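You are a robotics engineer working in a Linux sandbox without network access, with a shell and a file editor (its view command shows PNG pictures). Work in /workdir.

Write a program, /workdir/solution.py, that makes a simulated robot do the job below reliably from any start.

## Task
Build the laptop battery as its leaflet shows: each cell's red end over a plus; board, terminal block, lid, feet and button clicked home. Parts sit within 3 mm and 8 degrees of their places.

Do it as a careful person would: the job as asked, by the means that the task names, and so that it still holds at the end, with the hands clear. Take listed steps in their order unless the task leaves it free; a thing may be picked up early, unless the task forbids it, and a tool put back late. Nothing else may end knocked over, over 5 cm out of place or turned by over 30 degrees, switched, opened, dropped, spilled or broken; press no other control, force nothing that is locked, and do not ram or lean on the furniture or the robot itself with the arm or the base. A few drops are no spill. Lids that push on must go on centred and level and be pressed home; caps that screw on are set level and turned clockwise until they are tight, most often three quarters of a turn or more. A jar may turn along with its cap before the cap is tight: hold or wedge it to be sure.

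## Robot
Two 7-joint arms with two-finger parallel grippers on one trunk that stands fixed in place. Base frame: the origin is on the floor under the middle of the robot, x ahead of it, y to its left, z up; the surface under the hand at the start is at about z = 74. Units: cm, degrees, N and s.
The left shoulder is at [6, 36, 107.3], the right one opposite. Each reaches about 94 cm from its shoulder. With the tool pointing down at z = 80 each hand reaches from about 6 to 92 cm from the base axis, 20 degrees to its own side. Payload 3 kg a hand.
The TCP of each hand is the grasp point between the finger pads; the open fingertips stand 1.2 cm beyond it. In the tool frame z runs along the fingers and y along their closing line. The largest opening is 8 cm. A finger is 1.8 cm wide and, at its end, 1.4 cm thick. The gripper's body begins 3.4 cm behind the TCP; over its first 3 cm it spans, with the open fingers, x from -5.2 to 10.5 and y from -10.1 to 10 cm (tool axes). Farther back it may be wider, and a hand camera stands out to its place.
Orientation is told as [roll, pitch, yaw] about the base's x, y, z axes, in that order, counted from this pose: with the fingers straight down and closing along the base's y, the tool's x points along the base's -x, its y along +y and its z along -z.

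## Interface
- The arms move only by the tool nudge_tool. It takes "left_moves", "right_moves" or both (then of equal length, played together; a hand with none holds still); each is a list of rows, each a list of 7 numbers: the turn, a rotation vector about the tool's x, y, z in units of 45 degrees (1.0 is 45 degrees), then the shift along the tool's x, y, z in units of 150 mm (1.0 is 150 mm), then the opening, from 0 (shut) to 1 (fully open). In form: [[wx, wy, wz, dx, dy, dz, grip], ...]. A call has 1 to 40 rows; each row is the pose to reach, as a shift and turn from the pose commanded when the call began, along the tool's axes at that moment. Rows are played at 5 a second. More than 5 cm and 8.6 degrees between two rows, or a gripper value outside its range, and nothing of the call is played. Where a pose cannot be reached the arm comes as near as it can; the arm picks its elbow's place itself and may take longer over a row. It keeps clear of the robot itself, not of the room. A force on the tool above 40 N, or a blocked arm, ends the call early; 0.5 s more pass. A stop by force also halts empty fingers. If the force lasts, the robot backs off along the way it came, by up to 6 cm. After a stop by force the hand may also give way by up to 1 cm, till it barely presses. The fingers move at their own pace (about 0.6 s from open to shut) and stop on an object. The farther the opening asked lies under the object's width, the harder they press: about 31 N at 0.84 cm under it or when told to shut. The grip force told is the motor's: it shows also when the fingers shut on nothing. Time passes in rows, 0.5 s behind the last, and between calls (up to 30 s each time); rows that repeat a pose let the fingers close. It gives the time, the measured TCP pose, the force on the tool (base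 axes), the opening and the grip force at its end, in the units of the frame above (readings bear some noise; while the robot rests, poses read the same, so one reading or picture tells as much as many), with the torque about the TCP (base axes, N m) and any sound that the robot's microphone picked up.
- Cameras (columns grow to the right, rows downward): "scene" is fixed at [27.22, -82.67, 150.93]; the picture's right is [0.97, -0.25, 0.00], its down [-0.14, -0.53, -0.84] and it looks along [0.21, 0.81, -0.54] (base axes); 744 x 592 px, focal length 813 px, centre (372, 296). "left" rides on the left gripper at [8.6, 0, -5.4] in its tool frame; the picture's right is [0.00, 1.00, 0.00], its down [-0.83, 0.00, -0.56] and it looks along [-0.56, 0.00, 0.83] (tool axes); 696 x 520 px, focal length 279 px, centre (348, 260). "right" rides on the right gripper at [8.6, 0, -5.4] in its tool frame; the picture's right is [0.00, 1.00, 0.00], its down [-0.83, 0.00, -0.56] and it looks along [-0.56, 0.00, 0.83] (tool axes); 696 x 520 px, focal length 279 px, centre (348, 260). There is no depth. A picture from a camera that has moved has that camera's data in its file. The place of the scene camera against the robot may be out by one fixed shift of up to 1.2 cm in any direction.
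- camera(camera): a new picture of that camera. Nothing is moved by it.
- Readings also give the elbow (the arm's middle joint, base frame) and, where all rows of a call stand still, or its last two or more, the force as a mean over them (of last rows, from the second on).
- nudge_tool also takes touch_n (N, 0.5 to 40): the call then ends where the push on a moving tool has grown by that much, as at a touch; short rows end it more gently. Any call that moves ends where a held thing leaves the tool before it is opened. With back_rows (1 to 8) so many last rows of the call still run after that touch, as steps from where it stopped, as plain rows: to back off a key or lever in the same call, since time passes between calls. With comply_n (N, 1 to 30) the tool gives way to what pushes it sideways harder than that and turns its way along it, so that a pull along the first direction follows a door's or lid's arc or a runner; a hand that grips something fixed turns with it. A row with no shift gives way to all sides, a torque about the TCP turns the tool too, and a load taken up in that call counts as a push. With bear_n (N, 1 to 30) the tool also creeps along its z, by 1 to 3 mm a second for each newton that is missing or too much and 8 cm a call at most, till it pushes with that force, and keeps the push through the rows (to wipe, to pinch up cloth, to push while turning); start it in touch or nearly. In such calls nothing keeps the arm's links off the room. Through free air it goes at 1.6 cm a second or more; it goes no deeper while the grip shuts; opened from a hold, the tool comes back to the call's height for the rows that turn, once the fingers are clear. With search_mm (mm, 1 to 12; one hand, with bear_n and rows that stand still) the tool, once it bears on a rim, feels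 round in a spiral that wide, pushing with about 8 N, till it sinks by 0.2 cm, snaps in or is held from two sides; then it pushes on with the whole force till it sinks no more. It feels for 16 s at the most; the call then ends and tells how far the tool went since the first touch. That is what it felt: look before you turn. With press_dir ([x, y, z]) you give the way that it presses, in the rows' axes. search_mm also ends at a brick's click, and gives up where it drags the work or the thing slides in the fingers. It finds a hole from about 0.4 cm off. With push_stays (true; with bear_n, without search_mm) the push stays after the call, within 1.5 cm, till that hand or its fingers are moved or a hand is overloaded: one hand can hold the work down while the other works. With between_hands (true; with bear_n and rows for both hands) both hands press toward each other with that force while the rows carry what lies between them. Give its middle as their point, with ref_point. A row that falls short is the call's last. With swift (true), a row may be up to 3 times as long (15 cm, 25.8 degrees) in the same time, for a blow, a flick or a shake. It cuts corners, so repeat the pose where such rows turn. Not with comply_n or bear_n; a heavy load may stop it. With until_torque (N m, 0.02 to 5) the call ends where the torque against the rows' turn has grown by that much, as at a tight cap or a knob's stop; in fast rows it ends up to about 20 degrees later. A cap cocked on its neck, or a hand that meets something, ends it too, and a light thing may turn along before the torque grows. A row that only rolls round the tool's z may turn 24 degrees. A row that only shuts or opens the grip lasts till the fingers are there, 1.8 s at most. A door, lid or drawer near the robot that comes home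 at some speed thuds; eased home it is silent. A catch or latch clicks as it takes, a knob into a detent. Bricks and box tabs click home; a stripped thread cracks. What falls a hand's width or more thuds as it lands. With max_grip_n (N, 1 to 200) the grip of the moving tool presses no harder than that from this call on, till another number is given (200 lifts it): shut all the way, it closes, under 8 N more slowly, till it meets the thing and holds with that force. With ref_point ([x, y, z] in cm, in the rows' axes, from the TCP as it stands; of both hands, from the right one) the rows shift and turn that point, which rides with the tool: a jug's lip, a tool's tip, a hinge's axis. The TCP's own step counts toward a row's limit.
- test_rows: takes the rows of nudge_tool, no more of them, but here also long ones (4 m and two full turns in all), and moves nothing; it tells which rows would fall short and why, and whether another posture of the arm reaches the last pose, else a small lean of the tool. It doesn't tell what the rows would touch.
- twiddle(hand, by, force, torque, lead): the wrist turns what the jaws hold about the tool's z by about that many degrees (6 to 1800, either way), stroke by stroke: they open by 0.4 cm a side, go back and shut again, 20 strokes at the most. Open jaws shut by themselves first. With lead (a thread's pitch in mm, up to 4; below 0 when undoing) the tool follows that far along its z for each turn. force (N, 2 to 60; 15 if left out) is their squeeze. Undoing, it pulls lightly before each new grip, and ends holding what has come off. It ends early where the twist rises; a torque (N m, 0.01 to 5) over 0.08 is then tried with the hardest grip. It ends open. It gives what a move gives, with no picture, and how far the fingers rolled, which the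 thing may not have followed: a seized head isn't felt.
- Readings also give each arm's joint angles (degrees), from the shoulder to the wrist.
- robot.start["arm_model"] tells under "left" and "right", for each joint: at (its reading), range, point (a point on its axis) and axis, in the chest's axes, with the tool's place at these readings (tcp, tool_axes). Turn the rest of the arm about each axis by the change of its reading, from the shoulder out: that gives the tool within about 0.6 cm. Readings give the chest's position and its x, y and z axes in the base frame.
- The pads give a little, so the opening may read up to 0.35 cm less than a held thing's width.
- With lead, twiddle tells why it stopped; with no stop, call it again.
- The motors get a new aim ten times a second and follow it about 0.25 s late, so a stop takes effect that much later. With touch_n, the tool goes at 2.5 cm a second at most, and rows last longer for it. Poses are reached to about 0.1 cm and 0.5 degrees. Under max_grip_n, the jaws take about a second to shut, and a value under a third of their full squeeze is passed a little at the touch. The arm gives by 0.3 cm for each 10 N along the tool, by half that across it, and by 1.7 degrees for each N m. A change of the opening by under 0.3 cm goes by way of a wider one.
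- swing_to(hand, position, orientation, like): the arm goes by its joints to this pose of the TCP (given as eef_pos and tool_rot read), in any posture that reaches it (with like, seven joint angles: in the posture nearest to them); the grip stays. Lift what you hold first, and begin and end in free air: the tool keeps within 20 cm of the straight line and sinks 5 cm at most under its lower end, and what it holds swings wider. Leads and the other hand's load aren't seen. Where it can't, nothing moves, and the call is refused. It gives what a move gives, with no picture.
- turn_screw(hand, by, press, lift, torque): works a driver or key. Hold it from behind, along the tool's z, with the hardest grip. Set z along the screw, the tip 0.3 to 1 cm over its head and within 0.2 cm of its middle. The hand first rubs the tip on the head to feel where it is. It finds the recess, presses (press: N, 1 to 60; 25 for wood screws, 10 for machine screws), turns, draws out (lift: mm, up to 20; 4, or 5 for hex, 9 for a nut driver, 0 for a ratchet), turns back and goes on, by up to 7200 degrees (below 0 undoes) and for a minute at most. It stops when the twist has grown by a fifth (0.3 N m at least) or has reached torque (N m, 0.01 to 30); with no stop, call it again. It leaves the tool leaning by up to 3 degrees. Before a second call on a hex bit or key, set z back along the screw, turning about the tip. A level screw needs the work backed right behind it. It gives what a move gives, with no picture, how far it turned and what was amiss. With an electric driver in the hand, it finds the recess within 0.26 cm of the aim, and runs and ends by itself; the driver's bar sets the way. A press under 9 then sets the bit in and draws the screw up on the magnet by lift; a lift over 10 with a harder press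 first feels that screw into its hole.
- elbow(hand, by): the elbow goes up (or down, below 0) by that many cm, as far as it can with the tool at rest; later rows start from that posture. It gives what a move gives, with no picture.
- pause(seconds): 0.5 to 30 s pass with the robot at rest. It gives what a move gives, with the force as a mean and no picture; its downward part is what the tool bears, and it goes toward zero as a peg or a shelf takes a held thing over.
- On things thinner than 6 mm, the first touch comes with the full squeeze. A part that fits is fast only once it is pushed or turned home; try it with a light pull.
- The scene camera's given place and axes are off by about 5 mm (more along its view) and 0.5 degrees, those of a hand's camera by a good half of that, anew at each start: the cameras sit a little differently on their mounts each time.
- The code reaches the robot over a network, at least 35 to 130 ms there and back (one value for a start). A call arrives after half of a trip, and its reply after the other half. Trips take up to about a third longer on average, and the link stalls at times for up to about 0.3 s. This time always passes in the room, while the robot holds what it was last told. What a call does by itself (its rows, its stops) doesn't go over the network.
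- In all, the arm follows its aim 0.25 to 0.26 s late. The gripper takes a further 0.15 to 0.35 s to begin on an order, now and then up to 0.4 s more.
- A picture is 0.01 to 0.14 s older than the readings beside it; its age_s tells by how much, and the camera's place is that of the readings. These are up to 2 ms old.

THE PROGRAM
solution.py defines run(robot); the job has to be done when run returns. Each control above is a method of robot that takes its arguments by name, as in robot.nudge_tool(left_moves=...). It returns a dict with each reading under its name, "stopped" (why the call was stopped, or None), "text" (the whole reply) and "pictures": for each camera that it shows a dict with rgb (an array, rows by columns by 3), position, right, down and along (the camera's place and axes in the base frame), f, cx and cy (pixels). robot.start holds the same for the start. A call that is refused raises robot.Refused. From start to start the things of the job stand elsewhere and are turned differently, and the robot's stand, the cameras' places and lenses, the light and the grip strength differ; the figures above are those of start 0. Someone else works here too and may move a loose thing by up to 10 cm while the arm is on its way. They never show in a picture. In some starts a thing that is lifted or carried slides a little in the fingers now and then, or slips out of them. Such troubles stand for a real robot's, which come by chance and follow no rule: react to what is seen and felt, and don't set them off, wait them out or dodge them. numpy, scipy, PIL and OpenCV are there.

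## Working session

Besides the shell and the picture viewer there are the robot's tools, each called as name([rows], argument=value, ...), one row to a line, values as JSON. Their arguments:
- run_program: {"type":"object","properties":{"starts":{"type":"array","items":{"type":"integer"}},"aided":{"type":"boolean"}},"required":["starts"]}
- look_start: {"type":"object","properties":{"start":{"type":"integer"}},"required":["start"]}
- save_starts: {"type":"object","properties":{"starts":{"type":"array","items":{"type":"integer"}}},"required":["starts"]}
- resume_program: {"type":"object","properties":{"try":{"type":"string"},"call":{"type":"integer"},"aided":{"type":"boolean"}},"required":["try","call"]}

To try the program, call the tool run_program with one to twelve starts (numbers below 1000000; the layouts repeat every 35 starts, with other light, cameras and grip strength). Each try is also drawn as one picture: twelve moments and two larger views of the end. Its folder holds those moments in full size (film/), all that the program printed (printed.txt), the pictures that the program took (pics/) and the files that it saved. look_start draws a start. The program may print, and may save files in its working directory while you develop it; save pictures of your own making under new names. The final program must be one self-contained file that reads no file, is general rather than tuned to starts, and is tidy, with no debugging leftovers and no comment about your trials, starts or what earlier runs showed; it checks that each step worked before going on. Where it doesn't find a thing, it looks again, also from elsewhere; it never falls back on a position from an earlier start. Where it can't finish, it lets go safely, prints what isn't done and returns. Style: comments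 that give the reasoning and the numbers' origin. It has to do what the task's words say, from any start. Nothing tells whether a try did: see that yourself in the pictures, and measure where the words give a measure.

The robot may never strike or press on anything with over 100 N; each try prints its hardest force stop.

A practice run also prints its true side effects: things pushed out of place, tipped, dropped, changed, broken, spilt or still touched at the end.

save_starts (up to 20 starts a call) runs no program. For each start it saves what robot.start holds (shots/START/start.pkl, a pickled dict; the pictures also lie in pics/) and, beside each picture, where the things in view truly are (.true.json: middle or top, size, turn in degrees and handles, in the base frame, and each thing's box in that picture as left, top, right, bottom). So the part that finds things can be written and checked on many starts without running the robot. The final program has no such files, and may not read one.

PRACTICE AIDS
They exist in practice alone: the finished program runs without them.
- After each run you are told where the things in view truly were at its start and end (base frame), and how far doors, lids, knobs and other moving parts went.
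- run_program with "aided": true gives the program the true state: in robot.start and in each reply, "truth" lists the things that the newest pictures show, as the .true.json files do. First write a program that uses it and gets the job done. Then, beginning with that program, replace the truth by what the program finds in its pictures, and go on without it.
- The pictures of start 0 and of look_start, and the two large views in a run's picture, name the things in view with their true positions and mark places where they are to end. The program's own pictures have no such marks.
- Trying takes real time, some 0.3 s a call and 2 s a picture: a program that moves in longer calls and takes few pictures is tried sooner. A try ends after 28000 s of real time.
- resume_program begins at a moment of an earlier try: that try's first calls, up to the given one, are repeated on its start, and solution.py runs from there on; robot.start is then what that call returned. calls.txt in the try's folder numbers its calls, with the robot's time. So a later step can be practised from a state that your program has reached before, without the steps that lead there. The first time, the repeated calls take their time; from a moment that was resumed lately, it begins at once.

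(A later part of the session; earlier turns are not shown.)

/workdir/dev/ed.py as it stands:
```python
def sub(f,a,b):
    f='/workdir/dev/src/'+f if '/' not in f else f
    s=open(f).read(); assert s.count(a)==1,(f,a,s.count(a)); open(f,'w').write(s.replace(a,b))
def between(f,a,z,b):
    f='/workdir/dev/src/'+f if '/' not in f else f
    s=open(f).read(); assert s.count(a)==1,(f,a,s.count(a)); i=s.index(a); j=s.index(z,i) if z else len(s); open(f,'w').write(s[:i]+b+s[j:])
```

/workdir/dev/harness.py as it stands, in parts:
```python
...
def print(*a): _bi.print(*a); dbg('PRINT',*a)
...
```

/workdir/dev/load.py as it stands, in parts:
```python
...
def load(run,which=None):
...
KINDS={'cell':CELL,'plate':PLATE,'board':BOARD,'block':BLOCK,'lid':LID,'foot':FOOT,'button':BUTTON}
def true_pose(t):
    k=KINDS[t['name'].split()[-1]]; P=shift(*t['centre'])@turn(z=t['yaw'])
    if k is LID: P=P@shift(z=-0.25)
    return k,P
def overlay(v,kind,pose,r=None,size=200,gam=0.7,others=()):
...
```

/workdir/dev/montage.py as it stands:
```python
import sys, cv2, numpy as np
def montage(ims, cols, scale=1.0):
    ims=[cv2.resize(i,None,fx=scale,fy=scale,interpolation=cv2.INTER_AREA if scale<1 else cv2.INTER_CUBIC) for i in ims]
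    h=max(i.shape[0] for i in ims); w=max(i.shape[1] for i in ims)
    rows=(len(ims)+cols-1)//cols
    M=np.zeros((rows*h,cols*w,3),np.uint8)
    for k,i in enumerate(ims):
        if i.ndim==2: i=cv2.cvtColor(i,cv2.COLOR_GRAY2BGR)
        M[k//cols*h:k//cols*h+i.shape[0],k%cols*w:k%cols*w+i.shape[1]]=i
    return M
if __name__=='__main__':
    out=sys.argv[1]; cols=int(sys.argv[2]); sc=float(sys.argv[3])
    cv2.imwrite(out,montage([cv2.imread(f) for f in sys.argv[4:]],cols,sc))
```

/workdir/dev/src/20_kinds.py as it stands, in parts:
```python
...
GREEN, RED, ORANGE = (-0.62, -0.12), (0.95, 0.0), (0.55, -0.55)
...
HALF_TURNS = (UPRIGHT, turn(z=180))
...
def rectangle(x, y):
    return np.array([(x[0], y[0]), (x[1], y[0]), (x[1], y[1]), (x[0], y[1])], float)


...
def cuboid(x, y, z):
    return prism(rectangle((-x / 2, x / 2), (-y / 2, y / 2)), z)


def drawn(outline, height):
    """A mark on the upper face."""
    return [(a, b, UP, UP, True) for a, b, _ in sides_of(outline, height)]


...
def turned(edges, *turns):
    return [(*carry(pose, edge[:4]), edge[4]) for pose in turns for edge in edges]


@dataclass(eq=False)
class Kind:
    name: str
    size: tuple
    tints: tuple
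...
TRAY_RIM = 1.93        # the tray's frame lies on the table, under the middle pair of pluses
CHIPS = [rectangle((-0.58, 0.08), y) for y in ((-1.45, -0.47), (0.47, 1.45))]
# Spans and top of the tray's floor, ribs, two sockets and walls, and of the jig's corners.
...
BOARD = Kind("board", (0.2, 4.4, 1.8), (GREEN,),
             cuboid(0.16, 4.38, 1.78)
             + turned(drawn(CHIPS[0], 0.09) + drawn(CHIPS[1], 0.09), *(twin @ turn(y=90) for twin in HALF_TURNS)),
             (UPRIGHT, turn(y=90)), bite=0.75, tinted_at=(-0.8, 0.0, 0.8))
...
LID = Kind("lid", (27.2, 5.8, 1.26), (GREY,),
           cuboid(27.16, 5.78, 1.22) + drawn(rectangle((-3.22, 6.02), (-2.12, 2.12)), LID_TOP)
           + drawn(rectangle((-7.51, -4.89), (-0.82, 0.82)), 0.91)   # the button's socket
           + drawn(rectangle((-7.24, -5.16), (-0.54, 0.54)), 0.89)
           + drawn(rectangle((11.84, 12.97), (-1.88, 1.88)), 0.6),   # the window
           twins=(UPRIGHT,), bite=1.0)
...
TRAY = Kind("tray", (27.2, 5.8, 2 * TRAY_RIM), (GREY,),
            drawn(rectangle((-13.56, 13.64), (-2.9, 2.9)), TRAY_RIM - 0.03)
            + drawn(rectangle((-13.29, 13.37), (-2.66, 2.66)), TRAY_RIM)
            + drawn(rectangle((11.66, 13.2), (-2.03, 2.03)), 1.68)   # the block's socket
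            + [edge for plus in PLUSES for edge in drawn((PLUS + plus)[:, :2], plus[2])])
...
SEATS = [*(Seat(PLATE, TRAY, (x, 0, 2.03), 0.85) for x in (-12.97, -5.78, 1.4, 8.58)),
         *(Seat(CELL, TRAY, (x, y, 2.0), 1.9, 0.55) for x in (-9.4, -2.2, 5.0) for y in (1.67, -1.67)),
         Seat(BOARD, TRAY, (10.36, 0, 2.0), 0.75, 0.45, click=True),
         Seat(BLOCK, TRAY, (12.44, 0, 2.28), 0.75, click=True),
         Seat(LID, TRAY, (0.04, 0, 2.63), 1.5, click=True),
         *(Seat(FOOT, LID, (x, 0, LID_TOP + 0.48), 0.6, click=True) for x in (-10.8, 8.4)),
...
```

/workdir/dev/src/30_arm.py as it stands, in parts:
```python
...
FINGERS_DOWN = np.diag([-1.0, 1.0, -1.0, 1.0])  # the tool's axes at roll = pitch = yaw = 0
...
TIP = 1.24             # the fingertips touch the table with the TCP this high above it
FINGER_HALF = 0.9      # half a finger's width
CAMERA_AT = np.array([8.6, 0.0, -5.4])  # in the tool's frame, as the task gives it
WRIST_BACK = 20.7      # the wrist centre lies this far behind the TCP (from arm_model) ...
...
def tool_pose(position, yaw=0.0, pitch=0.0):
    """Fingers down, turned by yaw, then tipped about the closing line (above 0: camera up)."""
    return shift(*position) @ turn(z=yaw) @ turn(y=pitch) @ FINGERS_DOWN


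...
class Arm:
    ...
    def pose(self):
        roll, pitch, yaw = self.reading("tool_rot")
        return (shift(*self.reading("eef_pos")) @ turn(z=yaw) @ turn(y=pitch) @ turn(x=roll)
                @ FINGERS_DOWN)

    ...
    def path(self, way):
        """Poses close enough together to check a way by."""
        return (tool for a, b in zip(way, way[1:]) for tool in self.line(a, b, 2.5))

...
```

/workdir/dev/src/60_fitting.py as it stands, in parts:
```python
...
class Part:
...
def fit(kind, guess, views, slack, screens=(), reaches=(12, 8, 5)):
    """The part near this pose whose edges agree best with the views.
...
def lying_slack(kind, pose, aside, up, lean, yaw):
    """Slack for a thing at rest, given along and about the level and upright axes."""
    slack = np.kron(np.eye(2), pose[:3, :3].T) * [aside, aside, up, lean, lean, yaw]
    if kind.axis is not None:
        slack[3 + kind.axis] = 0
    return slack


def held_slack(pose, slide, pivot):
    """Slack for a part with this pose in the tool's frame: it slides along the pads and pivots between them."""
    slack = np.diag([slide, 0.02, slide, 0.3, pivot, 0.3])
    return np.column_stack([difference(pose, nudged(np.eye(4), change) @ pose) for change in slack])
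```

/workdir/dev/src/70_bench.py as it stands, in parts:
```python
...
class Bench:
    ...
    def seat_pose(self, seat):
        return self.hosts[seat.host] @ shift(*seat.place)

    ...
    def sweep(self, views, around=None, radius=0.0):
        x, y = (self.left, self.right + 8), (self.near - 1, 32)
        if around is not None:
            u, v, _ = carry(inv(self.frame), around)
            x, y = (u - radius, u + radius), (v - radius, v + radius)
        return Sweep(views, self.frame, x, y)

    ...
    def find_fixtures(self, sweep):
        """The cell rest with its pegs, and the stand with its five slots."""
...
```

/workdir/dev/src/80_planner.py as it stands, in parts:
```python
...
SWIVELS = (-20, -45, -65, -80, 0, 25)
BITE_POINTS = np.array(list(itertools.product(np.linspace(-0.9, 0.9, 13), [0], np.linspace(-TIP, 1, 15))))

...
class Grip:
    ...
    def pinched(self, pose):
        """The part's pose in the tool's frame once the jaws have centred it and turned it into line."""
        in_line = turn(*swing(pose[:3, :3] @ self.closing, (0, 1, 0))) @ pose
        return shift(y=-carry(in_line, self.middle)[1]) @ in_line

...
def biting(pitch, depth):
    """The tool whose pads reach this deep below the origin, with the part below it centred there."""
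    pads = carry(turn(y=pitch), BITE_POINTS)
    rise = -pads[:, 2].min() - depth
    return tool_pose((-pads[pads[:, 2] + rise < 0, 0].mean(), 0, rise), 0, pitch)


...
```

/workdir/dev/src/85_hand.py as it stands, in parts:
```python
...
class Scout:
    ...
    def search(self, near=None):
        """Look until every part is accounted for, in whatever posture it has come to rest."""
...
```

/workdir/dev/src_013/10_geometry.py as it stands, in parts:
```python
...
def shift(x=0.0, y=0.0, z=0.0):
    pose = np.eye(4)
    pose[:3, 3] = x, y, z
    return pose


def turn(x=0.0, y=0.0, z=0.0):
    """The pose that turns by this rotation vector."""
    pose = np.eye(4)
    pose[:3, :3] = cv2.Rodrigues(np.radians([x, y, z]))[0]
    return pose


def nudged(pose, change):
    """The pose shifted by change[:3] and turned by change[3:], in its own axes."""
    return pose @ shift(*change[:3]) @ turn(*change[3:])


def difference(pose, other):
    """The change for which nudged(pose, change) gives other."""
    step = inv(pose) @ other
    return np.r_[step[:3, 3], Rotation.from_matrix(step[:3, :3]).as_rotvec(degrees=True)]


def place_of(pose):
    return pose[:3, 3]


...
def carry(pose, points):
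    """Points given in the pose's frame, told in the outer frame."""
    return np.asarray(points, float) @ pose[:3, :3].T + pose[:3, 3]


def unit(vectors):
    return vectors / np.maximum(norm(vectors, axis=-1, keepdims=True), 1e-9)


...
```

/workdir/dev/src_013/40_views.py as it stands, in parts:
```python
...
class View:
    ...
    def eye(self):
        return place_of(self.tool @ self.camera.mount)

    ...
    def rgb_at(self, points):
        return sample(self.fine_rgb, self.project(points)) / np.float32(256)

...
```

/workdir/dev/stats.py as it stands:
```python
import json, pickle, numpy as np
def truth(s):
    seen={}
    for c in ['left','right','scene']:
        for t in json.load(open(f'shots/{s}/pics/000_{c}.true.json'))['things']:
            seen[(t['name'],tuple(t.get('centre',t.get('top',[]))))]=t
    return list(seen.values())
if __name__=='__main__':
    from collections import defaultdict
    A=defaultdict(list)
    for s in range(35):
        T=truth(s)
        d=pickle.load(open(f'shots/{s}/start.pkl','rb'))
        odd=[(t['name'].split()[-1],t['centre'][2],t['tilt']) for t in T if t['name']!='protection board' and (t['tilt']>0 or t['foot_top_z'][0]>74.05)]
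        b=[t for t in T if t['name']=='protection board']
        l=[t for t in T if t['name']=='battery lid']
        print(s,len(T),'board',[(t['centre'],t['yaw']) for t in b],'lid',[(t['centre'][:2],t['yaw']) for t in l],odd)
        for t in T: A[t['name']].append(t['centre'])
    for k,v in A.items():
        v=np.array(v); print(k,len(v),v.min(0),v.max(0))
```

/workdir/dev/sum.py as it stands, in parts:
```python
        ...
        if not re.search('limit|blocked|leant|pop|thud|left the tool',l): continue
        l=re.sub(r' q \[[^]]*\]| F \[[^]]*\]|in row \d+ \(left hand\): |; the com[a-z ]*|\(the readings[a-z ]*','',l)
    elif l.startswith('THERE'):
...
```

View /workdir/out/a.png

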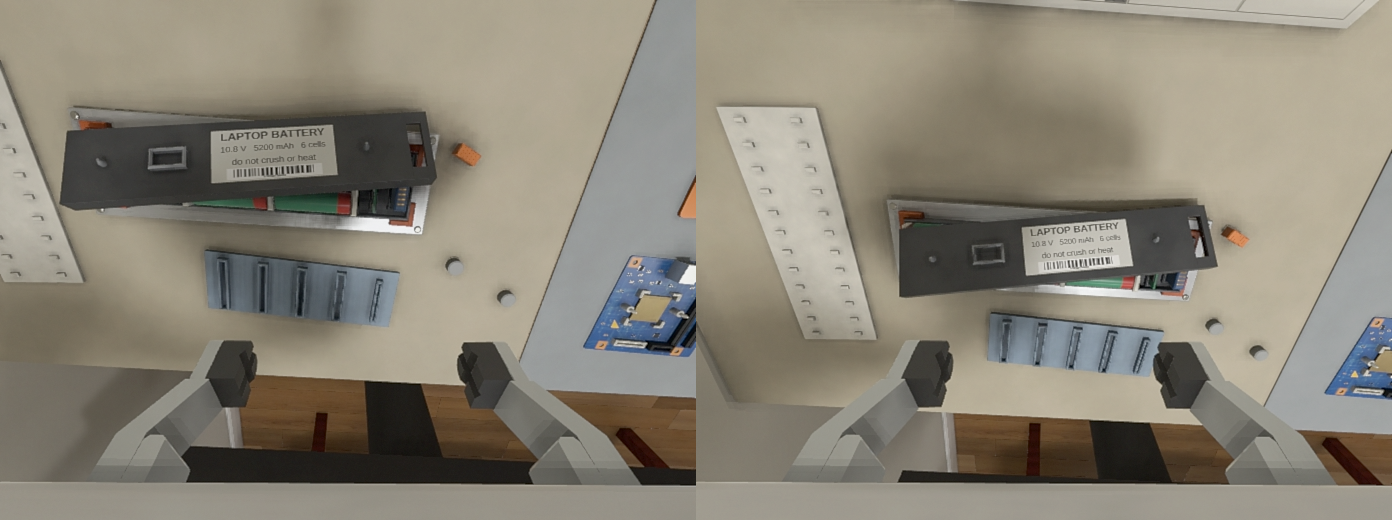

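```bash
cd /workdir && grep -h -o "'heard': '[^']*'" runs/017_*/log.txt | sort | uniq -c; cat >> dev/load.py <<'E'

np.set_printoptions(precision=2,suppress=True,linewidth=170)
def bench_of(run,nbuilt=0):
    tray,V=load(run,range(20)); b=Bench(V[:8],tray); b.find_fixtures(b.sweep(V))
    for s in SEATS[:nbuilt]:
        b.built[s]=Part(s.kind,b.seat_pose(s))
        if s.kind is LID: b.hosts[LID]=b.seat_pose(s)
    b.covered=nbuilt>=12
    return b
def pics_before(run,word):
    out=[];k=None
    for l in open(run+'/log.txt'):
        if ' pic ' in l: k=int(l.split()[-1])
        if l.startswith(word): out.append((k,l.strip()))
    return out
E
cat > /tmp/t.py <<'E'
exec(open('dev/load.py').read())
for s in (10,20,31):
    run=f'runs/017_start{s}'; H=pics_before(run,'HELD')[:13]
    tray,V=load(run,[k for k,_ in H]); built=[]; pose=tray; out=[]
    for v,(k,l) in zip(V,H):
        P=[true_pose(t) for t in v.truth if t['name'].split()[-1] in KINDS and t['name'].split()[0] in('battery','contact','protection','terminal')]
        scr=[(p,k_.half) for k_,p in P]
        q=fit(TRAY,tray,[v],lying_slack(TRAY,tray,0.06,0.01,0,0.2),scr,(8,5))
        r=fit(TRAY,pose,[v],lying_slack(TRAY,tray,0.06,0.01,0,0.2),scr,(8,5)); pose=r.pose
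        t=[carry(inv(tray),t['centre'])[:2]-[0.04,0] for t in v.truth if 'shell' in t['name']]
        print(s,k,l.split('[')[0][-7:],difference(tray,q.pose)[[0,1,5]],round(q.support,2),'chain',difference(tray,pose)[[0,1,5]],'true',t)
E
OMP_NUM_THREADS=1 python /tmp/t.py | sed 's/array//'
```

```text
      1 'heard': 'pop'
     53 'heard': 'snap'
      1 'heard': 'snap, pop'
10 21  plate  [ 0.    0.03 -0.03] 0.81 chain [ 0.    0.03 -0.03] true []
10 24  plate  [ 0.04  0.05 -0.09] 0.76 chain [ 0.04  0.05 -0.09] true [([ 0.01, -0.01])]
10 27  plate  [ 0.03  0.04 -0.05] 0.72 chain [ 0.03  0.04 -0.05] true [([ 0.01, -0.01])]
10 30  plate  [-0.04  0.02 -0.15] 0.77 chain [-0.03  0.02 -0.16] true []
10 33 D cell  [-0.03 -0.04  0.07] 0.69 chain [-0.04 -0.04  0.04] true []
10 36 D cell  [-0.03 -0.02  0.05] 0.76 chain [-0.04 -0.03  0.04] true []
10 39 D cell  [ 0.02 -0.01  0.06] 0.83 chain [ 0.01 -0.01  0.18] true []
10 47 D cell  [-0.02 -0.05  0.01] 0.77 chain [-0.02 -0.06  0.05] true [([ 0.01, -0.01])]
10 55 D cell  [-0.03  0.01  0.14] 0.65 chain [-0.04  0.01  0.2 ] true []
10 63 D cell  [-0.02 -0.09 -0.  ] 0.75 chain [-0.04 -0.09  0.11] true []
10 66  board  [0.1  0.01 0.05] 0.68 chain [-0.14  0.02  0.05] true []
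10 69  block  [0.1  0.02 0.02] 0.49 chain [-0.28  0.01  0.06] true []
10 142  block  [ 0.  0. -0.] 0.0 chain [-0.28  0.01  0.06] true []
20 21  plate  [0.03 0.02 0.05] 0.81 chain [0.03 0.02 0.05] true []
20 22  plate  [-0.04 -0.    0.06] 0.74 chain [-0.04 -0.01  0.07] true []
20 25  plate  [0.02 0.03 0.24] 0.78 chain [0.01 0.02 0.24] true [([ 0.02, -0.  ])]
20 28  plate  [0.05 0.02 0.13] 0.78 chain [0.05 0.03 0.13] true [([ 0.02, -0.  ])]
20 31  plate  [ 0.05 -0.07  0.01] 0.81 chain [ 0.05 -0.07  0.  ] true [([ 0.02, -0.  ])]
20 34 D cell  [ 0.07 -0.01  0.13] 0.75 chain [ 0.07 -0.01  0.09] true [([ 0.02, -0.  ])]
20 37 D cell  [ 0.05  0.   -0.17] 0.71 chain [ 0.05  0.01 -0.17] true [([ 0.02, -0.  ])]
20 40 D cell  [0.06 0.04 0.14] 0.77 chain [0.06 0.04 0.15] true [([ 0.02, -0.  ])]
20 48 D cell  [ 0.18  0.04 -0.03] 0.72 chain [ 0.15  0.04 -0.01] true [([ 0.02, -0.  ])]
20 56 D cell  [0.03 0.01 0.03] 0.68 chain [0.04 0.01 0.12] true []
20 64 D cell  [ 0.   -0.04 -0.35] 0.76 chain [0.04 0.14 0.46] true []
20 67  board  [-0.05  0.04 -0.1 ] 0.81 chain [0.05 0.14 0.52] true []
20 68  board  [-0.01 -0.01 -0.17] 0.73 chain [0.06 0.03 0.7 ] true []
31 21  plate  [ 0.02 -0.02 -0.  ] 0.69 chain [ 0.02 -0.02 -0.  ] true []
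31 24  plate  [ 0.03 -0.06 -0.08] 0.7 chain [ 0.03 -0.06 -0.09] true [([ 0.02, -0.  ])]
31 27  plate  [-0.07 -0.03  0.04] 0.75 chain [-0.07 -0.03  0.04] true [([ 0.02, -0.  ])]
31 48  plate  [-0.05  0.06 -0.1 ] 0.78 chain [-0.06  0.04 -0.1 ] true [([ 0.02, -0.  ])]
31 51 D cell  [-0.07  0.03  0.06] 0.72 chain [-0.08  0.03  0.06] true [([ 0.02, -0.  ])]
31 54 D cell  [0.05 0.03 0.03] 0.77 chain [-0.11  0.03  0.07] true []
31 57 D cell  [0.09 0.01 0.18] 0.65 chain [0.02 0.01 0.18] true [([ 0.02, -0.  ])]
31 60 D cell  [ 0.06 -0.06  0.17] 0.6 chain [ 0.07 -0.06  0.16] true []
31 68 D cell  [-0.    0.07  0.02] 0.71 chain [0.08 0.07 0.02] true []
31 76 D cell  [ 0.   -0.04  0.22] 0.66 chain [ 0.08  0.03 -0.33] true []
31 79  board  [ 0.04  0.05 -0.25] 0.84 chain [ 0.05  0.06 -0.29] true []
31 80  board  [ 0.02  0.02 -0.08] 0.73 chain [ 0.02  0.03 -0.2 ] true []
31 81  board  [-0.01  0.05 -0.19] 0.67 chain [-0.02  0.06 -0.23] true [([0.02, 0.1 ])]
```

```bash
cd /workdir && for s in 20 31; do n=$(grep -n "HELD board" runs/017_start$s/log.txt | head -1 | cut -d: -f1); sed -n "$((n-3)),$((n+18))p" runs/017_start$s/log.txt | sed -E 's/ q \[[^]]*\] e -?[0-9]+//; s/in row [0-9]+ \(left hand\): //; s/the force on the tool changed by as much as was asked/TOUCH/; s/; the com[a-z ]*//; s/it sank and.*touch//' | cut -c1-150; python -c "
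import numpy as np; print(np.load('runs/017_start$s/cal.npz')['tray'][:3,3])"; done
```

```text
  . 351 pic 67
     truth contact plate [58.8  6.9 76. ] uvz [8.66 0.09 2.  ] yaw 90.0 tilt 0 tool [ 1.9  -0.15  4.33] held [-0.03  0.    1.37]
     truth protection board [58.9  4.8 79. ] uvz [10.76  0.18  5.  ] yaw -89.0 tilt 9 tool [-0.18 -0.05  1.32] held [-0.03  0.    1.37]
HELD board [-0.03 -0.01  1.34] [-0.05  0.    0.03 -0.25  2.27  0.14] 0.5 wide [-0.24 -0.    0.18 -0.2   4.03  0.17] 0.55
  . 352 t612 {'touch_n': 8.0} [58.53, 5.24, 78.34] [0.3, 2.0, -90.2] F [0.2, 0.0, -0.4] w 4.32   | board [-0.2 -0.   1.3] tilt 7
  . 353 t613  [58.78, 5.12, 78.34] [0.3, 2.0, -90.2] F [0.1, -0.7, 0.3] w 4.32   | board [-0.2  0.   1.3] tilt 7
  . 354 t614  [58.78, 5.12, 78.44] [0.3, 2.0, -90.3] F [0.0, -0.5, -0.3] w 4.32   | board [-0.2  0.   1.3] tilt 7
  . 355 t615  [58.68, 5.05, 78.35] [0.3, 2.0, -90.3] F [-1.0, 1.2, 0.3] w 4.32   | board [-0.2  0.   1.3] tilt 7
  . 356 t616  [58.7, 5.05, 78.35] [0.0, 2.4, -90.3] F [-0.4, -0.3, 0.3] w 4.32   | board [-0.2  0.   1.3] tilt 6
  . 357 t616  [58.74, 4.97, 78.43] [0.0, 2.4, -90.3] F [-0.4, -0.3, 1.4] w 4.32   | board [-0.2  0.1  1.3] tilt 6
  . 358 t619 {'touch_n': 4.0} [58.71, 4.94, 77.92] [0.4, 2.3, -90.2] F [0.5, -1.2, 0.6] w 4.32 TOUCH| board [-0.2 -0.   1.4] tilt 6
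LOWERED board 0.55 0
  . 359 t636 {'bear_n': 8, 'search_mm': 3} [58.93, 4.71, 77.26] [0.5, 2.2, -92.6] F [-2.0, 3.5, 6.5] w 4.32  {'the left tool went since the first touc
SEARCHED -0.11 0
  . 360 t640 {'touch_n': 26.0} [58.9, 4.77, 77.26] [0.6, 1.8, -91.4] F [1.1, 0.7, 3.8] w 4.32 TOUCH| board [-0.3 -0.   1.3] tilt 14
PRESSED [ 0.16 -0.28 -0.11] 0
  . 361 t641  [58.74, 4.52, 80.23] [0.2, 2.2, -91.4] F [-0.1, -0.7, 0.4] w 4.32   | board [-0.3 -0.   1.3] tilt 13
  . 362 pic 68
     truth contact plate [58.7  6.9 76. ] uvz [ 8.66 -0.01  2.  ] yaw 90.0 tilt 0 tool [ 2.21 -0.11  4.32] held [-0.03 -0.01  1.34]
     truth protection board [58.8  4.3 78.9] uvz [11.26  0.08  4.9 ] yaw -91.0 tilt 14 tool [-0.27  0.06  1.32] held [-0.03 -0.01  1.34]
HELD board [ 0.18 -0.01  1.17] [-0.16 -0.01  0.16 -0.41 -2.45  0.31] 0.44 wide [-0.2  -0.01  0.2  -0.4   7.74  0.41] 0.54
  . 363 t643 {'touch_n': 8.0} [58.76, 4.95, 78.25] [1.1, -0.3, -90.4] F [-0.1, 0.5, -0.4] w 4.32   | board [-0.2  0.   1.3] tilt 16
[58.70001313 15.55509029 74.00145987]
  . 398 pic 79
     truth contact plate [68.7 17.  76. ] uvz [8.56 0.   1.96] yaw -90.0 tilt 180 tool [ 1.93 -0.05  4.4 ] held [0.09 0.   1.38]
     truth protection board [68.8 15.3 79. ] uvz [10.26  0.1   4.96] yaw -87.0 tilt 7 tool [0.21 0.04 1.41] held [0.09 0.   1.38]
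HELD board [ 0.39 -0.02  1.25] [-0.19  0.01  0.11 -0.21 -4.67  0.1 ] 0.43 wide [-0.24  0.01  0.12 -0.31 -4.55  0.14] 0.46
  . 399 t686 {'touch_n': 8.0} [68.78, 14.84, 78.34] [0.2, -4.5, -90.4] F [0.2, 0.3, -0.7] w 4.33   | board [0.2 0.  1.4] tilt 3
  . 400 t687  [68.78, 14.84, 78.36] [0.2, -4.5, -90.4] F [-0.1, 0.1, 0.1] w 4.33   | board [0.2 0.  1.5] tilt 3
  . 401 t688  [68.76, 15.01, 78.34] [0.1, -4.7, -90.0] F [-0.2, -0.3, -1.0] w 4.33   | board [0.2 0.  1.4] tilt 3
  . 402 t689  [68.71, 14.9, 78.34] [0.2, -4.7, -90.0] F [1.4, 0.4, 0.3] w 4.33   | board [ 0.2 -0.   1.4] tilt 3
  . 403 t690 {'touch_n': 4.0} [68.77, 14.93, 78.17] [0.1, -4.7, -90.0] F [-0.6, -0.1, 1.2] w 4.33 TOUCH| board [0.2 0.  1.5] tilt 3
LOWERED board 0.81 0
  . 404 t693 {'bear_n': 8, 'search_mm': 3} [68.76, 14.65, 77.44] [-0.3, -5.0, -90.9] F [-0.5, -0.3, 0.1] w 4.33 ': [0.05, -0.19, -0.65]} | board [ 0.2
SEARCHED 0.08 0
  . 405 t697 {'touch_n': 26.0} [68.89, 14.54, 77.37] [0.2, -5.0, -90.9] F [0.6, -0.1, 3.2] w 4.33 TOUCH| board [0.2 0.  1.4] tilt 3
PRESSED [ 0.17 -0.33  0.01] 0
  . 406 t698  [68.75, 14.73, 80.13] [-0.3, -4.9, -90.9] F [-0.3, -0.9, 0.6] w 4.33   | board [0.2 0.1 1.4] tilt 3
  . 407 pic 80
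     truth contact plate [68.7 17.  76. ] uvz [8.56 0.   1.96] yaw -90.0 tilt 180 tool [ 2.61 -0.07  3.92] held [ 0.39 -0.02  1.25]
     truth protection board [68.8 14.8 78.7] uvz [10.76  0.1   4.66] yaw -89.0 tilt 3 tool [0.19 0.06 1.42] held [ 0.39 -0.02  1.25]
HELD board [ 0.44 -0.03  1.19] [-0.05  0.01  0.06 -0.39 -0.22  0.26] 0.43 wide [  0.37   0.    -0.1   -0.49 -14.15   0.16] 0.45
  . 408 t700 {'touch_n': 8.0} [68.76, 14.78, 78.37] [0.7, -5.2, -90.5] F [0.1, 0.7, 0.1] w 4.33   | board [0.2 0.  1.5] tilt 2
  . 409 t701  [68.76, 14.78, 78.39] [0.7, -5.2, -90.5] F [-0.3, -1.7, -0.1] w 4.33   | board [0.1 0.  1.4] tilt 2
  . 410 t702  [68.68, 14.81, 78.5] [0.7, -5.2, -90.5] F [0.0, -1.0, 0.7] w 4.33   | board [0.2 0.  1.4] tilt 2
[68.70433314 25.55530855 74.03511791]
```

```bash
cd /workdir && cat > /tmp/t.py <<'E'
exec(open('dev/load.py').read())
run='runs/016_start8'
tray,V=load(run,[173,174,175,176,205,206,207,208])
PLAIN=Kind('b',(0.2,4.4,1.8),(GREEN,),cuboid(0.16,4.38,1.78))
g=shift(48.68,3.43,75.83)@turn(z=-90)@turn(y=90)
q=fit(PLAIN,g,V,lying_slack(PLAIN,g,.1,.1,2,2)); print(q.place,q.support)
ims=[]
for v in V[:6]:
    pts=np.dstack(np.meshgrid(np.arange(-2.5,2.5,.01),np.arange(1.1,-1.1,-.01)))
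    P=carry(q.pose,np.dstack([np.full(pts.shape[:2],-0.08),pts]))
    rgb=v.rgb_at(P); ims.append((255*(rgb[...,::-1]/255)**.7).astype(np.uint8))
    G=rgb[...,1]
    row=G[70:100].mean(0); col=np.r_[G[:,125:185].T,G[:,315:375].T].mean(0)
    for prof,x0,s in ((row,-2.5,.01),(col,1.1,-.01)):
        d=abs(np.gradient(cv2.GaussianBlur(prof[None],(0,0),2)[0]))
        pk=[i for i in range(5,len(d)-5) if d[i]==d[i-5:i+6].max() and d[i]>0.3*d.max()]
        print(np.array([x0+s*i for i in pk]),end=' ')
    print()
cv2.imwrite('out/a.png',montage(ims,2))
E
OMP_NUM_THREADS=1 python /tmp/t.py
```

```text
[48.68  3.43 75.82] 0.5475268591775616
[-2.24 -1.5  -0.54  0.51  1.46  2.23] [ 0.92  0.67 -0.12 -0.9 ] 
[-2.22 -1.49 -0.49  0.5   1.5   2.27] [ 0.93  0.68 -0.08 -0.38 -0.86] 
[-2.39 -2.21 -1.48 -0.5   0.54  1.5   2.24] [ 1.05  0.89  0.68 -0.11 -0.94] 
[-2.28 -1.49 -0.5   0.52  1.51  2.24] [ 0.89  0.62 -0.12 -0.44 -0.95] 
[-2.23 -1.49 -0.53  0.52  1.48  2.22] [ 0.92  0.68 -0.13 -0.92] 
[-2.19 -1.48 -0.47  0.52  1.51  2.27] [ 0.92  0.69 -0.09 -0.39 -0.86] 
```

View /workdir/out/a.png

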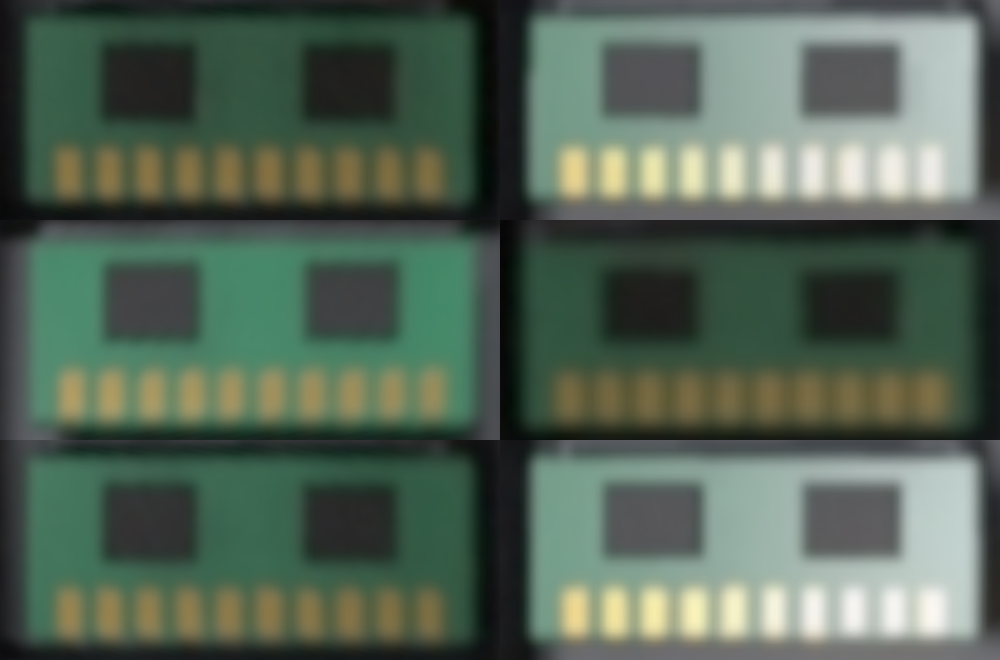

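```bash
cd /workdir && cat > /tmp/e.py <<'E'
exec(open('/workdir/dev/ed.py').read())
sub('20_kinds.py','CHIPS = [rectangle((-0.58, 0.08), y) for y in ((-1.45, -0.47), (0.47, 1.45))]','CHIPS = [rectangle((-0.67, 0.1), y) for y in ((-1.48, -0.5), (0.5, 1.48))]')
sub('20_kinds.py','cuboid(0.16, 4.38, 1.78)','cuboid(0.16, 4.42, 1.8)')
sub('20_kinds.py','drawn(CHIPS[0], 0.09) + drawn(CHIPS[1], 0.09)','drawn(CHIPS[0], 0.08) + drawn(CHIPS[1], 0.08)')
between('60_fitting.py','def held_slack(',None,'''def held_slack(part, slide, pivot):
    """Slack for a part, posed in the tool's frame, that slides along the pads and pivots where they touch it."""
    nearest = carry(part.pose, np.clip(carry(inv(part.pose), PAD), -part.kind.half, part.kind.half))
    apart = norm((nearest - PAD)[:, ::2], axis=1)
    touch = shift(*PAD[apart < apart.min() + 0.08].mean(0))
    changes = np.diag([slide, 0.02, slide, 0.3, pivot, 0.3])
    return np.column_stack([difference(part.pose, nudged(touch, change) @ inv(touch) @ part.pose)
                            for change in changes])


''')
sub('30_arm.py','CAMERA_AT =','PAD = np.array(list(itertools.product(np.linspace(-0.9, 0.9, 13), [0], np.linspace(-1, TIP, 15))))\nCAMERA_AT =')
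between('80_planner.py','BITE_POINTS = np','\n\n@dataclass(eq=False)\nclass Grip','')
sub('80_planner.py','carry(turn(y=pitch), BITE_POINTS)','carry(tool_pose((0, 0, 0), 0, pitch), PAD)')
E
python /tmp/e.py; cat > dev/t_held.py <<'E'
exec(open('dev/load.py').read())
import re
name=sys.argv[1]; kind=KINDS[name]; ims=[]
for run in sorted(glob.glob('runs/01[3-9]_*')):
    if not os.path.exists(run+'/cal.npz'): continue
    pics=[];close=None;w0=0;cases=[]
    for l in open(run+'/log.txt'):
        if ' pic ' in l: pics.append(int(l.split()[-1]))
        m=re.search(r'(\[[-\d., ]+\]) (\[[-\d., ]+\]) F .* w ([\d.]+)',l)
        if m:
            w=float(m[3])
            if w<w0-0.3 and w>0.1: r,p,y=eval(m[2]); close=(shift(*eval(m[1]))@turn(z=y)@turn(y=p)@turn(x=r)@FINGERS_DOWN,pics[-1] if pics else 0)
            w0=w
        if l.startswith('HELD '+kind.name): cases.append((*close,pics[-1]))
    for tool,k0,k1 in cases[:3]:
        tray,(v0,v)=load(run,[k0,k1])
        def tr(v,p): 
            ts=[t for t in v.truth if t['name'].endswith(name)]
            return min(ts,key=lambda t:norm(np.array(t['centre'])-p)) if ts else None
        t0,t1=tr(v0,place_of(tool)),tr(v,place_of(v.tool))
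        if not t0 or not t1 or t0['tilt']>4: continue
        g=true_pose(t0)[1]; g=fit(kind,g,[v0],lying_slack(kind,g,.15,.03,.3,2)).pose
        h=inv(tool)@g; ax=np.argmax(abs(h[1,:3])); cl=np.eye(3)[ax]*np.sign(h[1,ax])
        held=Part(kind,Grip(None,cl,(0,0,0)).pinched(h)); pose=v.tool@held.pose
        T=carry(inv(v.tool),t1['centre']); out=''
        for sl,pv,re_ in ((.04,5,(12,8,5)),(.08,4,(12,8,5)),(.36,10,(24,12,8,5))):
            q=fit(kind,pose,[v],held_slack(held,sl,pv),reaches=re_); P=inv(v.tool)@q.pose
            out+=' | %5.2f %5.2f t%3.0f s%.2f'%(*(place_of(P)-T)[::2],np.degrees(np.arcsin(q.pose[:3,2]@unit(v.tool[:3,0]*[1,1,0]))),q.support)
            if sl==.04: ims.append(overlay(v,kind,q.pose,size=160))
        print(run[5:].replace('_start',':'),k1,'prior %5.2f %5.2f'%tuple((held.place-T)[::2]),'true tilt %2d'%t1['tilt'],out)
cv2.imwrite('out/a.png',montage(ims[-16:],8))
E
OMP_NUM_THREADS=1 python dev/t_held.py board
```

```text
013:1 66 prior  0.06 -0.01 true tilt  0  |  0.07 -0.01 t -2 s0.59 |  0.05 -0.00 t -2 s0.59 |  0.04  0.00 t -2 s0.61
013:11 56 prior  0.08  0.05 true tilt  1  |  0.09  0.03 t -5 s0.59 |  0.06  0.05 t -6 s0.59 |  0.02  0.08 t -5 s0.59
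013:12 91 prior  0.00  0.06 true tilt  1  |  0.03  0.05 t -6 s0.51 |  0.03  0.05 t -5 s0.51 | -0.04  0.15 t-16 s0.58
013:13 71 prior  0.04  0.04 true tilt  2  |  0.05  0.04 t -4 s0.60 |  0.07  0.02 t -4 s0.59 |  0.08  0.02 t -4 s0.59
013:2 71 prior  0.05 -0.01 true tilt  3  |  0.02 -0.03 t  6 s0.57 |  0.01 -0.03 t  6 s0.58 |  0.01  0.07 t -5 s0.50
013:3 71 prior  0.00  0.04 true tilt  1  |  0.01  0.05 t -0 s0.60 | -0.01  0.06 t -0 s0.60 | -0.02  0.07 t -0 s0.59
013:5 72 prior  0.01  0.02 true tilt  0  |  0.02  0.01 t -1 s0.67 |  0.02  0.01 t -1 s0.67 |  0.03  0.00 t -1 s0.65
013:6 75 prior  0.01 -0.03 true tilt  1  | -0.01 -0.05 t  1 s0.55 | -0.01 -0.06 t  1 s0.57 | -0.00 -0.06 t  1 s0.56
013:7 61 prior  0.05 -0.01 true tilt  1  |  0.06  0.00 t -0 s0.68 |  0.05  0.01 t -0 s0.68 |  0.04  0.02 t -1 s0.69
013:9 69 prior  0.11  0.02 true tilt  1  |  0.10 -0.03 t -4 s0.47 |  0.05 -0.00 t -4 s0.47 | -0.04  0.08 t -6 s0.46
016:21 66 prior -0.02 -0.04 true tilt  2  | -0.01 -0.04 t -3 s0.58 | -0.01 -0.04 t -3 s0.58 | -0.01 -0.03 t -3 s0.59
016:5 64 prior  0.09  0.01 true tilt  1  |  0.11  0.03 t -2 s0.65 |  0.05  0.01 t  3 s0.68 |  0.07  0.06 t -3 s0.66
016:8 66 prior  0.07  0.03 true tilt  1  |  0.07  0.00 t -6 s0.51 |  0.02  0.04 t -7 s0.50 | -0.05  0.09 t -8 s0.51
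017:10 66 prior -0.02  0.03 true tilt  1  | -0.01  0.01 t -1 s0.50 | -0.00  0.00 t -1 s0.54 |  0.05 -0.03 t -1 s0.54
017:17 94 prior  0.06 -0.00 true tilt  2  |  0.02 -0.03 t  3 s0.63 |  0.03 -0.03 t  3 s0.64 |  0.01 -0.01 t  2 s0.63
017:18 80 prior  0.01  0.02 true tilt  2  |  0.01  0.02 t  2 s0.61 |  0.02  0.01 t  2 s0.60 |  0.03  0.06 t -3 s0.60
017:19 64 prior -0.02  0.04 true tilt  8  | -0.04  0.00 t  9 s0.59 | -0.02 -0.01 t  9 s0.58 | -0.01 -0.01 t  9 s0.60
017:20 67 prior  0.05  0.04 true tilt  9  |  0.10  0.05 t  3 s0.63 |  0.02  0.02 t 10 s0.65 |  0.07  0.08 t  2 s0.62
017:20 68 prior  0.14  0.04 true tilt 14  |  0.01 -0.03 t 12 s0.64 |  0.01 -0.02 t 12 s0.65 | -0.02 -0.07 t 16 s0.71
017:22 69 prior -0.03  0.07 true tilt  9  | -0.03  0.05 t  6 s0.65 | -0.03  0.05 t  6 s0.65 | -0.03  0.05 t  6 s0.64
017:25 84 prior -0.03  0.08 true tilt  2  | -0.01  0.06 t -2 s0.57 | -0.01  0.06 t -2 s0.57 | -0.03  0.08 t -2 s0.57
017:29 51 prior  0.01  0.08 true tilt 13  |  0.05  0.06 t-19 s0.65 |  0.03  0.08 t-20 s0.66 | -0.03  0.12 t-21 s0.64
017:31 79 prior -0.04  0.04 true tilt  7  | -0.04  0.00 t -9 s0.55 | -0.03 -0.00 t -9 s0.56 |  0.01  0.07 t-26 s0.57
017:31 80 prior -0.02  0.03 true tilt  3  |  0.04 -0.03 t-13 s0.60 |  0.03 -0.02 t-12 s0.59 | -0.02  0.03 t-15 s0.58
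017:31 81 prior -0.03  0.03 true tilt  2  |  0.00 -0.03 t -9 s0.56 | -0.00 -0.03 t -8 s0.55 | -0.01 -0.02 t -9 s0.56
017:34 72 prior -0.01  0.02 true tilt  0  |  0.05  0.03 t -9 s0.54 | -0.00  0.02 t  2 s0.54 | -0.05  0.13 t-10 s0.54
017:6 90 prior  0.10  0.00 true tilt  0  |  0.06 -0.02 t  1 s0.53 |  0.06 -0.01 t  1 s0.53 |  0.03  0.01 t  1 s0.52
017:8 74 prior -0.05  0.02 true tilt  5  | -0.06  0.02 t  6 s0.51 | -0.06  0.02 t  6 s0.51 | -0.08  0.04 t  6 s0.49
```

View /workdir/out/a.png

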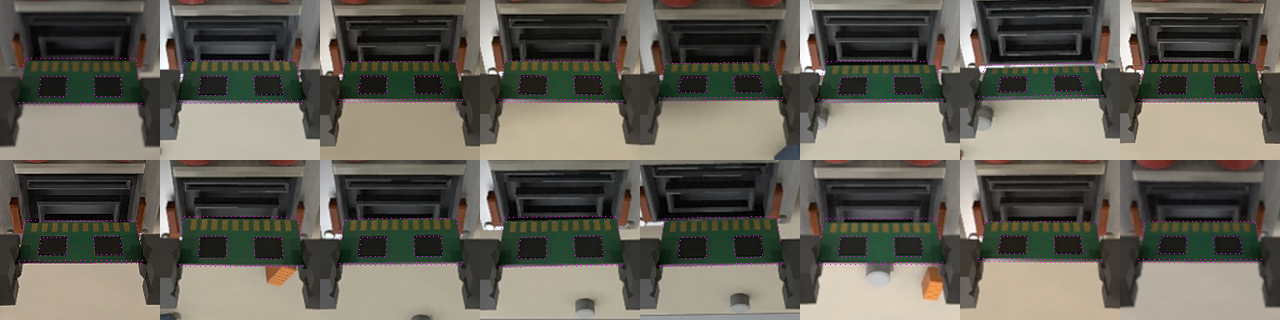

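```bash
cd /workdir && cat > /tmp/e.py <<'E'
exec(open('/workdir/dev/ed.py').read())
sub('20_kinds.py','CHIPS = [rectangle((-0.67, 0.1), y) for y in ((-1.48, -0.5), (0.5, 1.48))]','''BOARD_PRINT = [*(rectangle((-0.67, 0.1), (y - 0.49, y + 0.49)) for y in (-0.99, 0.99)),  # chips, gold fingers
               *(rectangle((0.38, 0.88), (y - 0.13, y + 0.13)) for y in np.linspace(-1.78, 1.78, 10))]''')
sub('20_kinds.py','''turned(drawn(CHIPS[0], 0.08) + drawn(CHIPS[1], 0.08), *(twin @ turn(y=90) for twin in HALF_TURNS)),''','''turned([edge for mark in BOARD_PRINT for edge in drawn(mark, 0.08)],
                      *(twin @ turn(y=90) for twin in HALF_TURNS)),''')
E
python /tmp/e.py; sed -i 's/((.04,5,(12,8,5)),(.08,4,(12,8,5)),(.36,10,(24,12,8,5)))/((.07,5,(12,8,5)),(.36,10,(24,12,8,5)))/; s/sl==.04/sl==.07/; s/size=160/size=300/; s/ims\[-16:\],8/ims[-12:],4/' dev/t_held.py; OMP_NUM_THREADS=1 python dev/t_held.py board
```

```text
013:1 66 prior  0.07 -0.02 true tilt  0  |  0.07 -0.02 t -2 s0.56 |  0.06 -0.02 t -2 s0.57
013:11 56 prior  0.08  0.05 true tilt  1  |  0.05  0.03 t -1 s0.55 |  0.03  0.05 t -2 s0.54
013:12 91 prior  0.00  0.06 true tilt  1  |  0.04  0.04 t -5 s0.52 |  0.03  0.04 t -6 s0.51
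013:13 71 prior  0.04  0.04 true tilt  2  |  0.07  0.03 t -4 s0.55 |  0.07  0.03 t -4 s0.55
013:2 71 prior  0.04 -0.01 true tilt  3  |  0.06 -0.06 t  6 s0.49 |  0.11 -0.10 t  6 s0.51
013:3 71 prior -0.00  0.04 true tilt  1  |  0.02  0.04 t -0 s0.57 |  0.02  0.04 t  0 s0.58
013:5 72 prior  0.01  0.02 true tilt  0  |  0.02  0.01 t -1 s0.59 |  0.03  0.00 t -1 s0.61
013:6 75 prior  0.00 -0.03 true tilt  1  |  0.04 -0.09 t  1 s0.56 |  0.06 -0.10 t  1 s0.57
013:7 61 prior  0.05 -0.01 true tilt  1  |  0.06 -0.00 t -0 s0.61 |  0.06  0.00 t  0 s0.60
013:9 69 prior  0.11  0.02 true tilt  1  |  0.07 -0.02 t -4 s0.49 |  0.03  0.01 t -4 s0.49
016:21 66 prior -0.04 -0.03 true tilt  2  |  0.00 -0.05 t -2 s0.54 |  0.02 -0.06 t -2 s0.54
016:5 64 prior  0.04  0.03 true tilt  1  |  0.06  0.01 t  2 s0.64 |  0.07  0.00 t  2 s0.63
016:8 66 prior  0.01  0.03 true tilt  1  |  0.03  0.02 t -6 s0.50 |  0.02  0.03 t -7 s0.51
017:10 66 prior -0.03  0.03 true tilt  1  |  0.01 -0.01 t -1 s0.50 |  0.03 -0.02 t -1 s0.51
017:17 94 prior  0.07 -0.01 true tilt  2  |  0.05 -0.04 t  3 s0.60 |  0.06 -0.06 t  3 s0.60
017:18 80 prior  0.01  0.02 true tilt  2  |  0.06 -0.01 t  2 s0.60 |  0.09 -0.04 t  3 s0.60
017:19 64 prior -0.04  0.05 true tilt  8  |  0.00 -0.02 t  9 s0.60 |  0.05 -0.06 t 10 s0.60
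017:20 67 prior  0.05  0.05 true tilt  9  |  0.04  0.01 t  9 s0.62 |  0.06  0.00 t 10 s0.61
017:20 68 prior  0.14  0.05 true tilt 14  |  0.01 -0.03 t 12 s0.55 |  0.04 -0.10 t 15 s0.57
017:22 69 prior -0.04  0.08 true tilt  9  | -0.02  0.03 t  8 s0.58 | -0.00  0.02 t  7 s0.58
017:25 84 prior -0.04  0.08 true tilt  2  | -0.02  0.07 t -2 s0.52 | -0.02  0.06 t -2 s0.51
017:29 51 prior  0.05  0.06 true tilt 13  |  0.03  0.08 t-20 s0.58 | -0.04  0.14 t-22 s0.57
017:31 79 prior -0.07  0.04 true tilt  7  | -0.00 -0.02 t -9 s0.52 |  0.03 -0.05 t -8 s0.53
017:31 80 prior -0.04  0.03 true tilt  3  |  0.03 -0.02 t-13 s0.54 |  0.01 -0.01 t-14 s0.56
017:31 81 prior -0.05  0.03 true tilt  2  | -0.00 -0.03 t -9 s0.52 | -0.00 -0.03 t -9 s0.52
017:34 72 prior -0.01  0.02 true tilt  0  |  0.04 -0.01 t  2 s0.55 |  0.07 -0.04 t  2 s0.56
017:6 90 prior  0.10  0.00 true tilt  0  |  0.07 -0.02 t  1 s0.55 |  0.08 -0.03 t  1 s0.54
017:8 74 prior -0.05  0.02 true tilt  5  | -0.03 -0.00 t  6 s0.54 | -0.03 -0.00 t  6 s0.55
```

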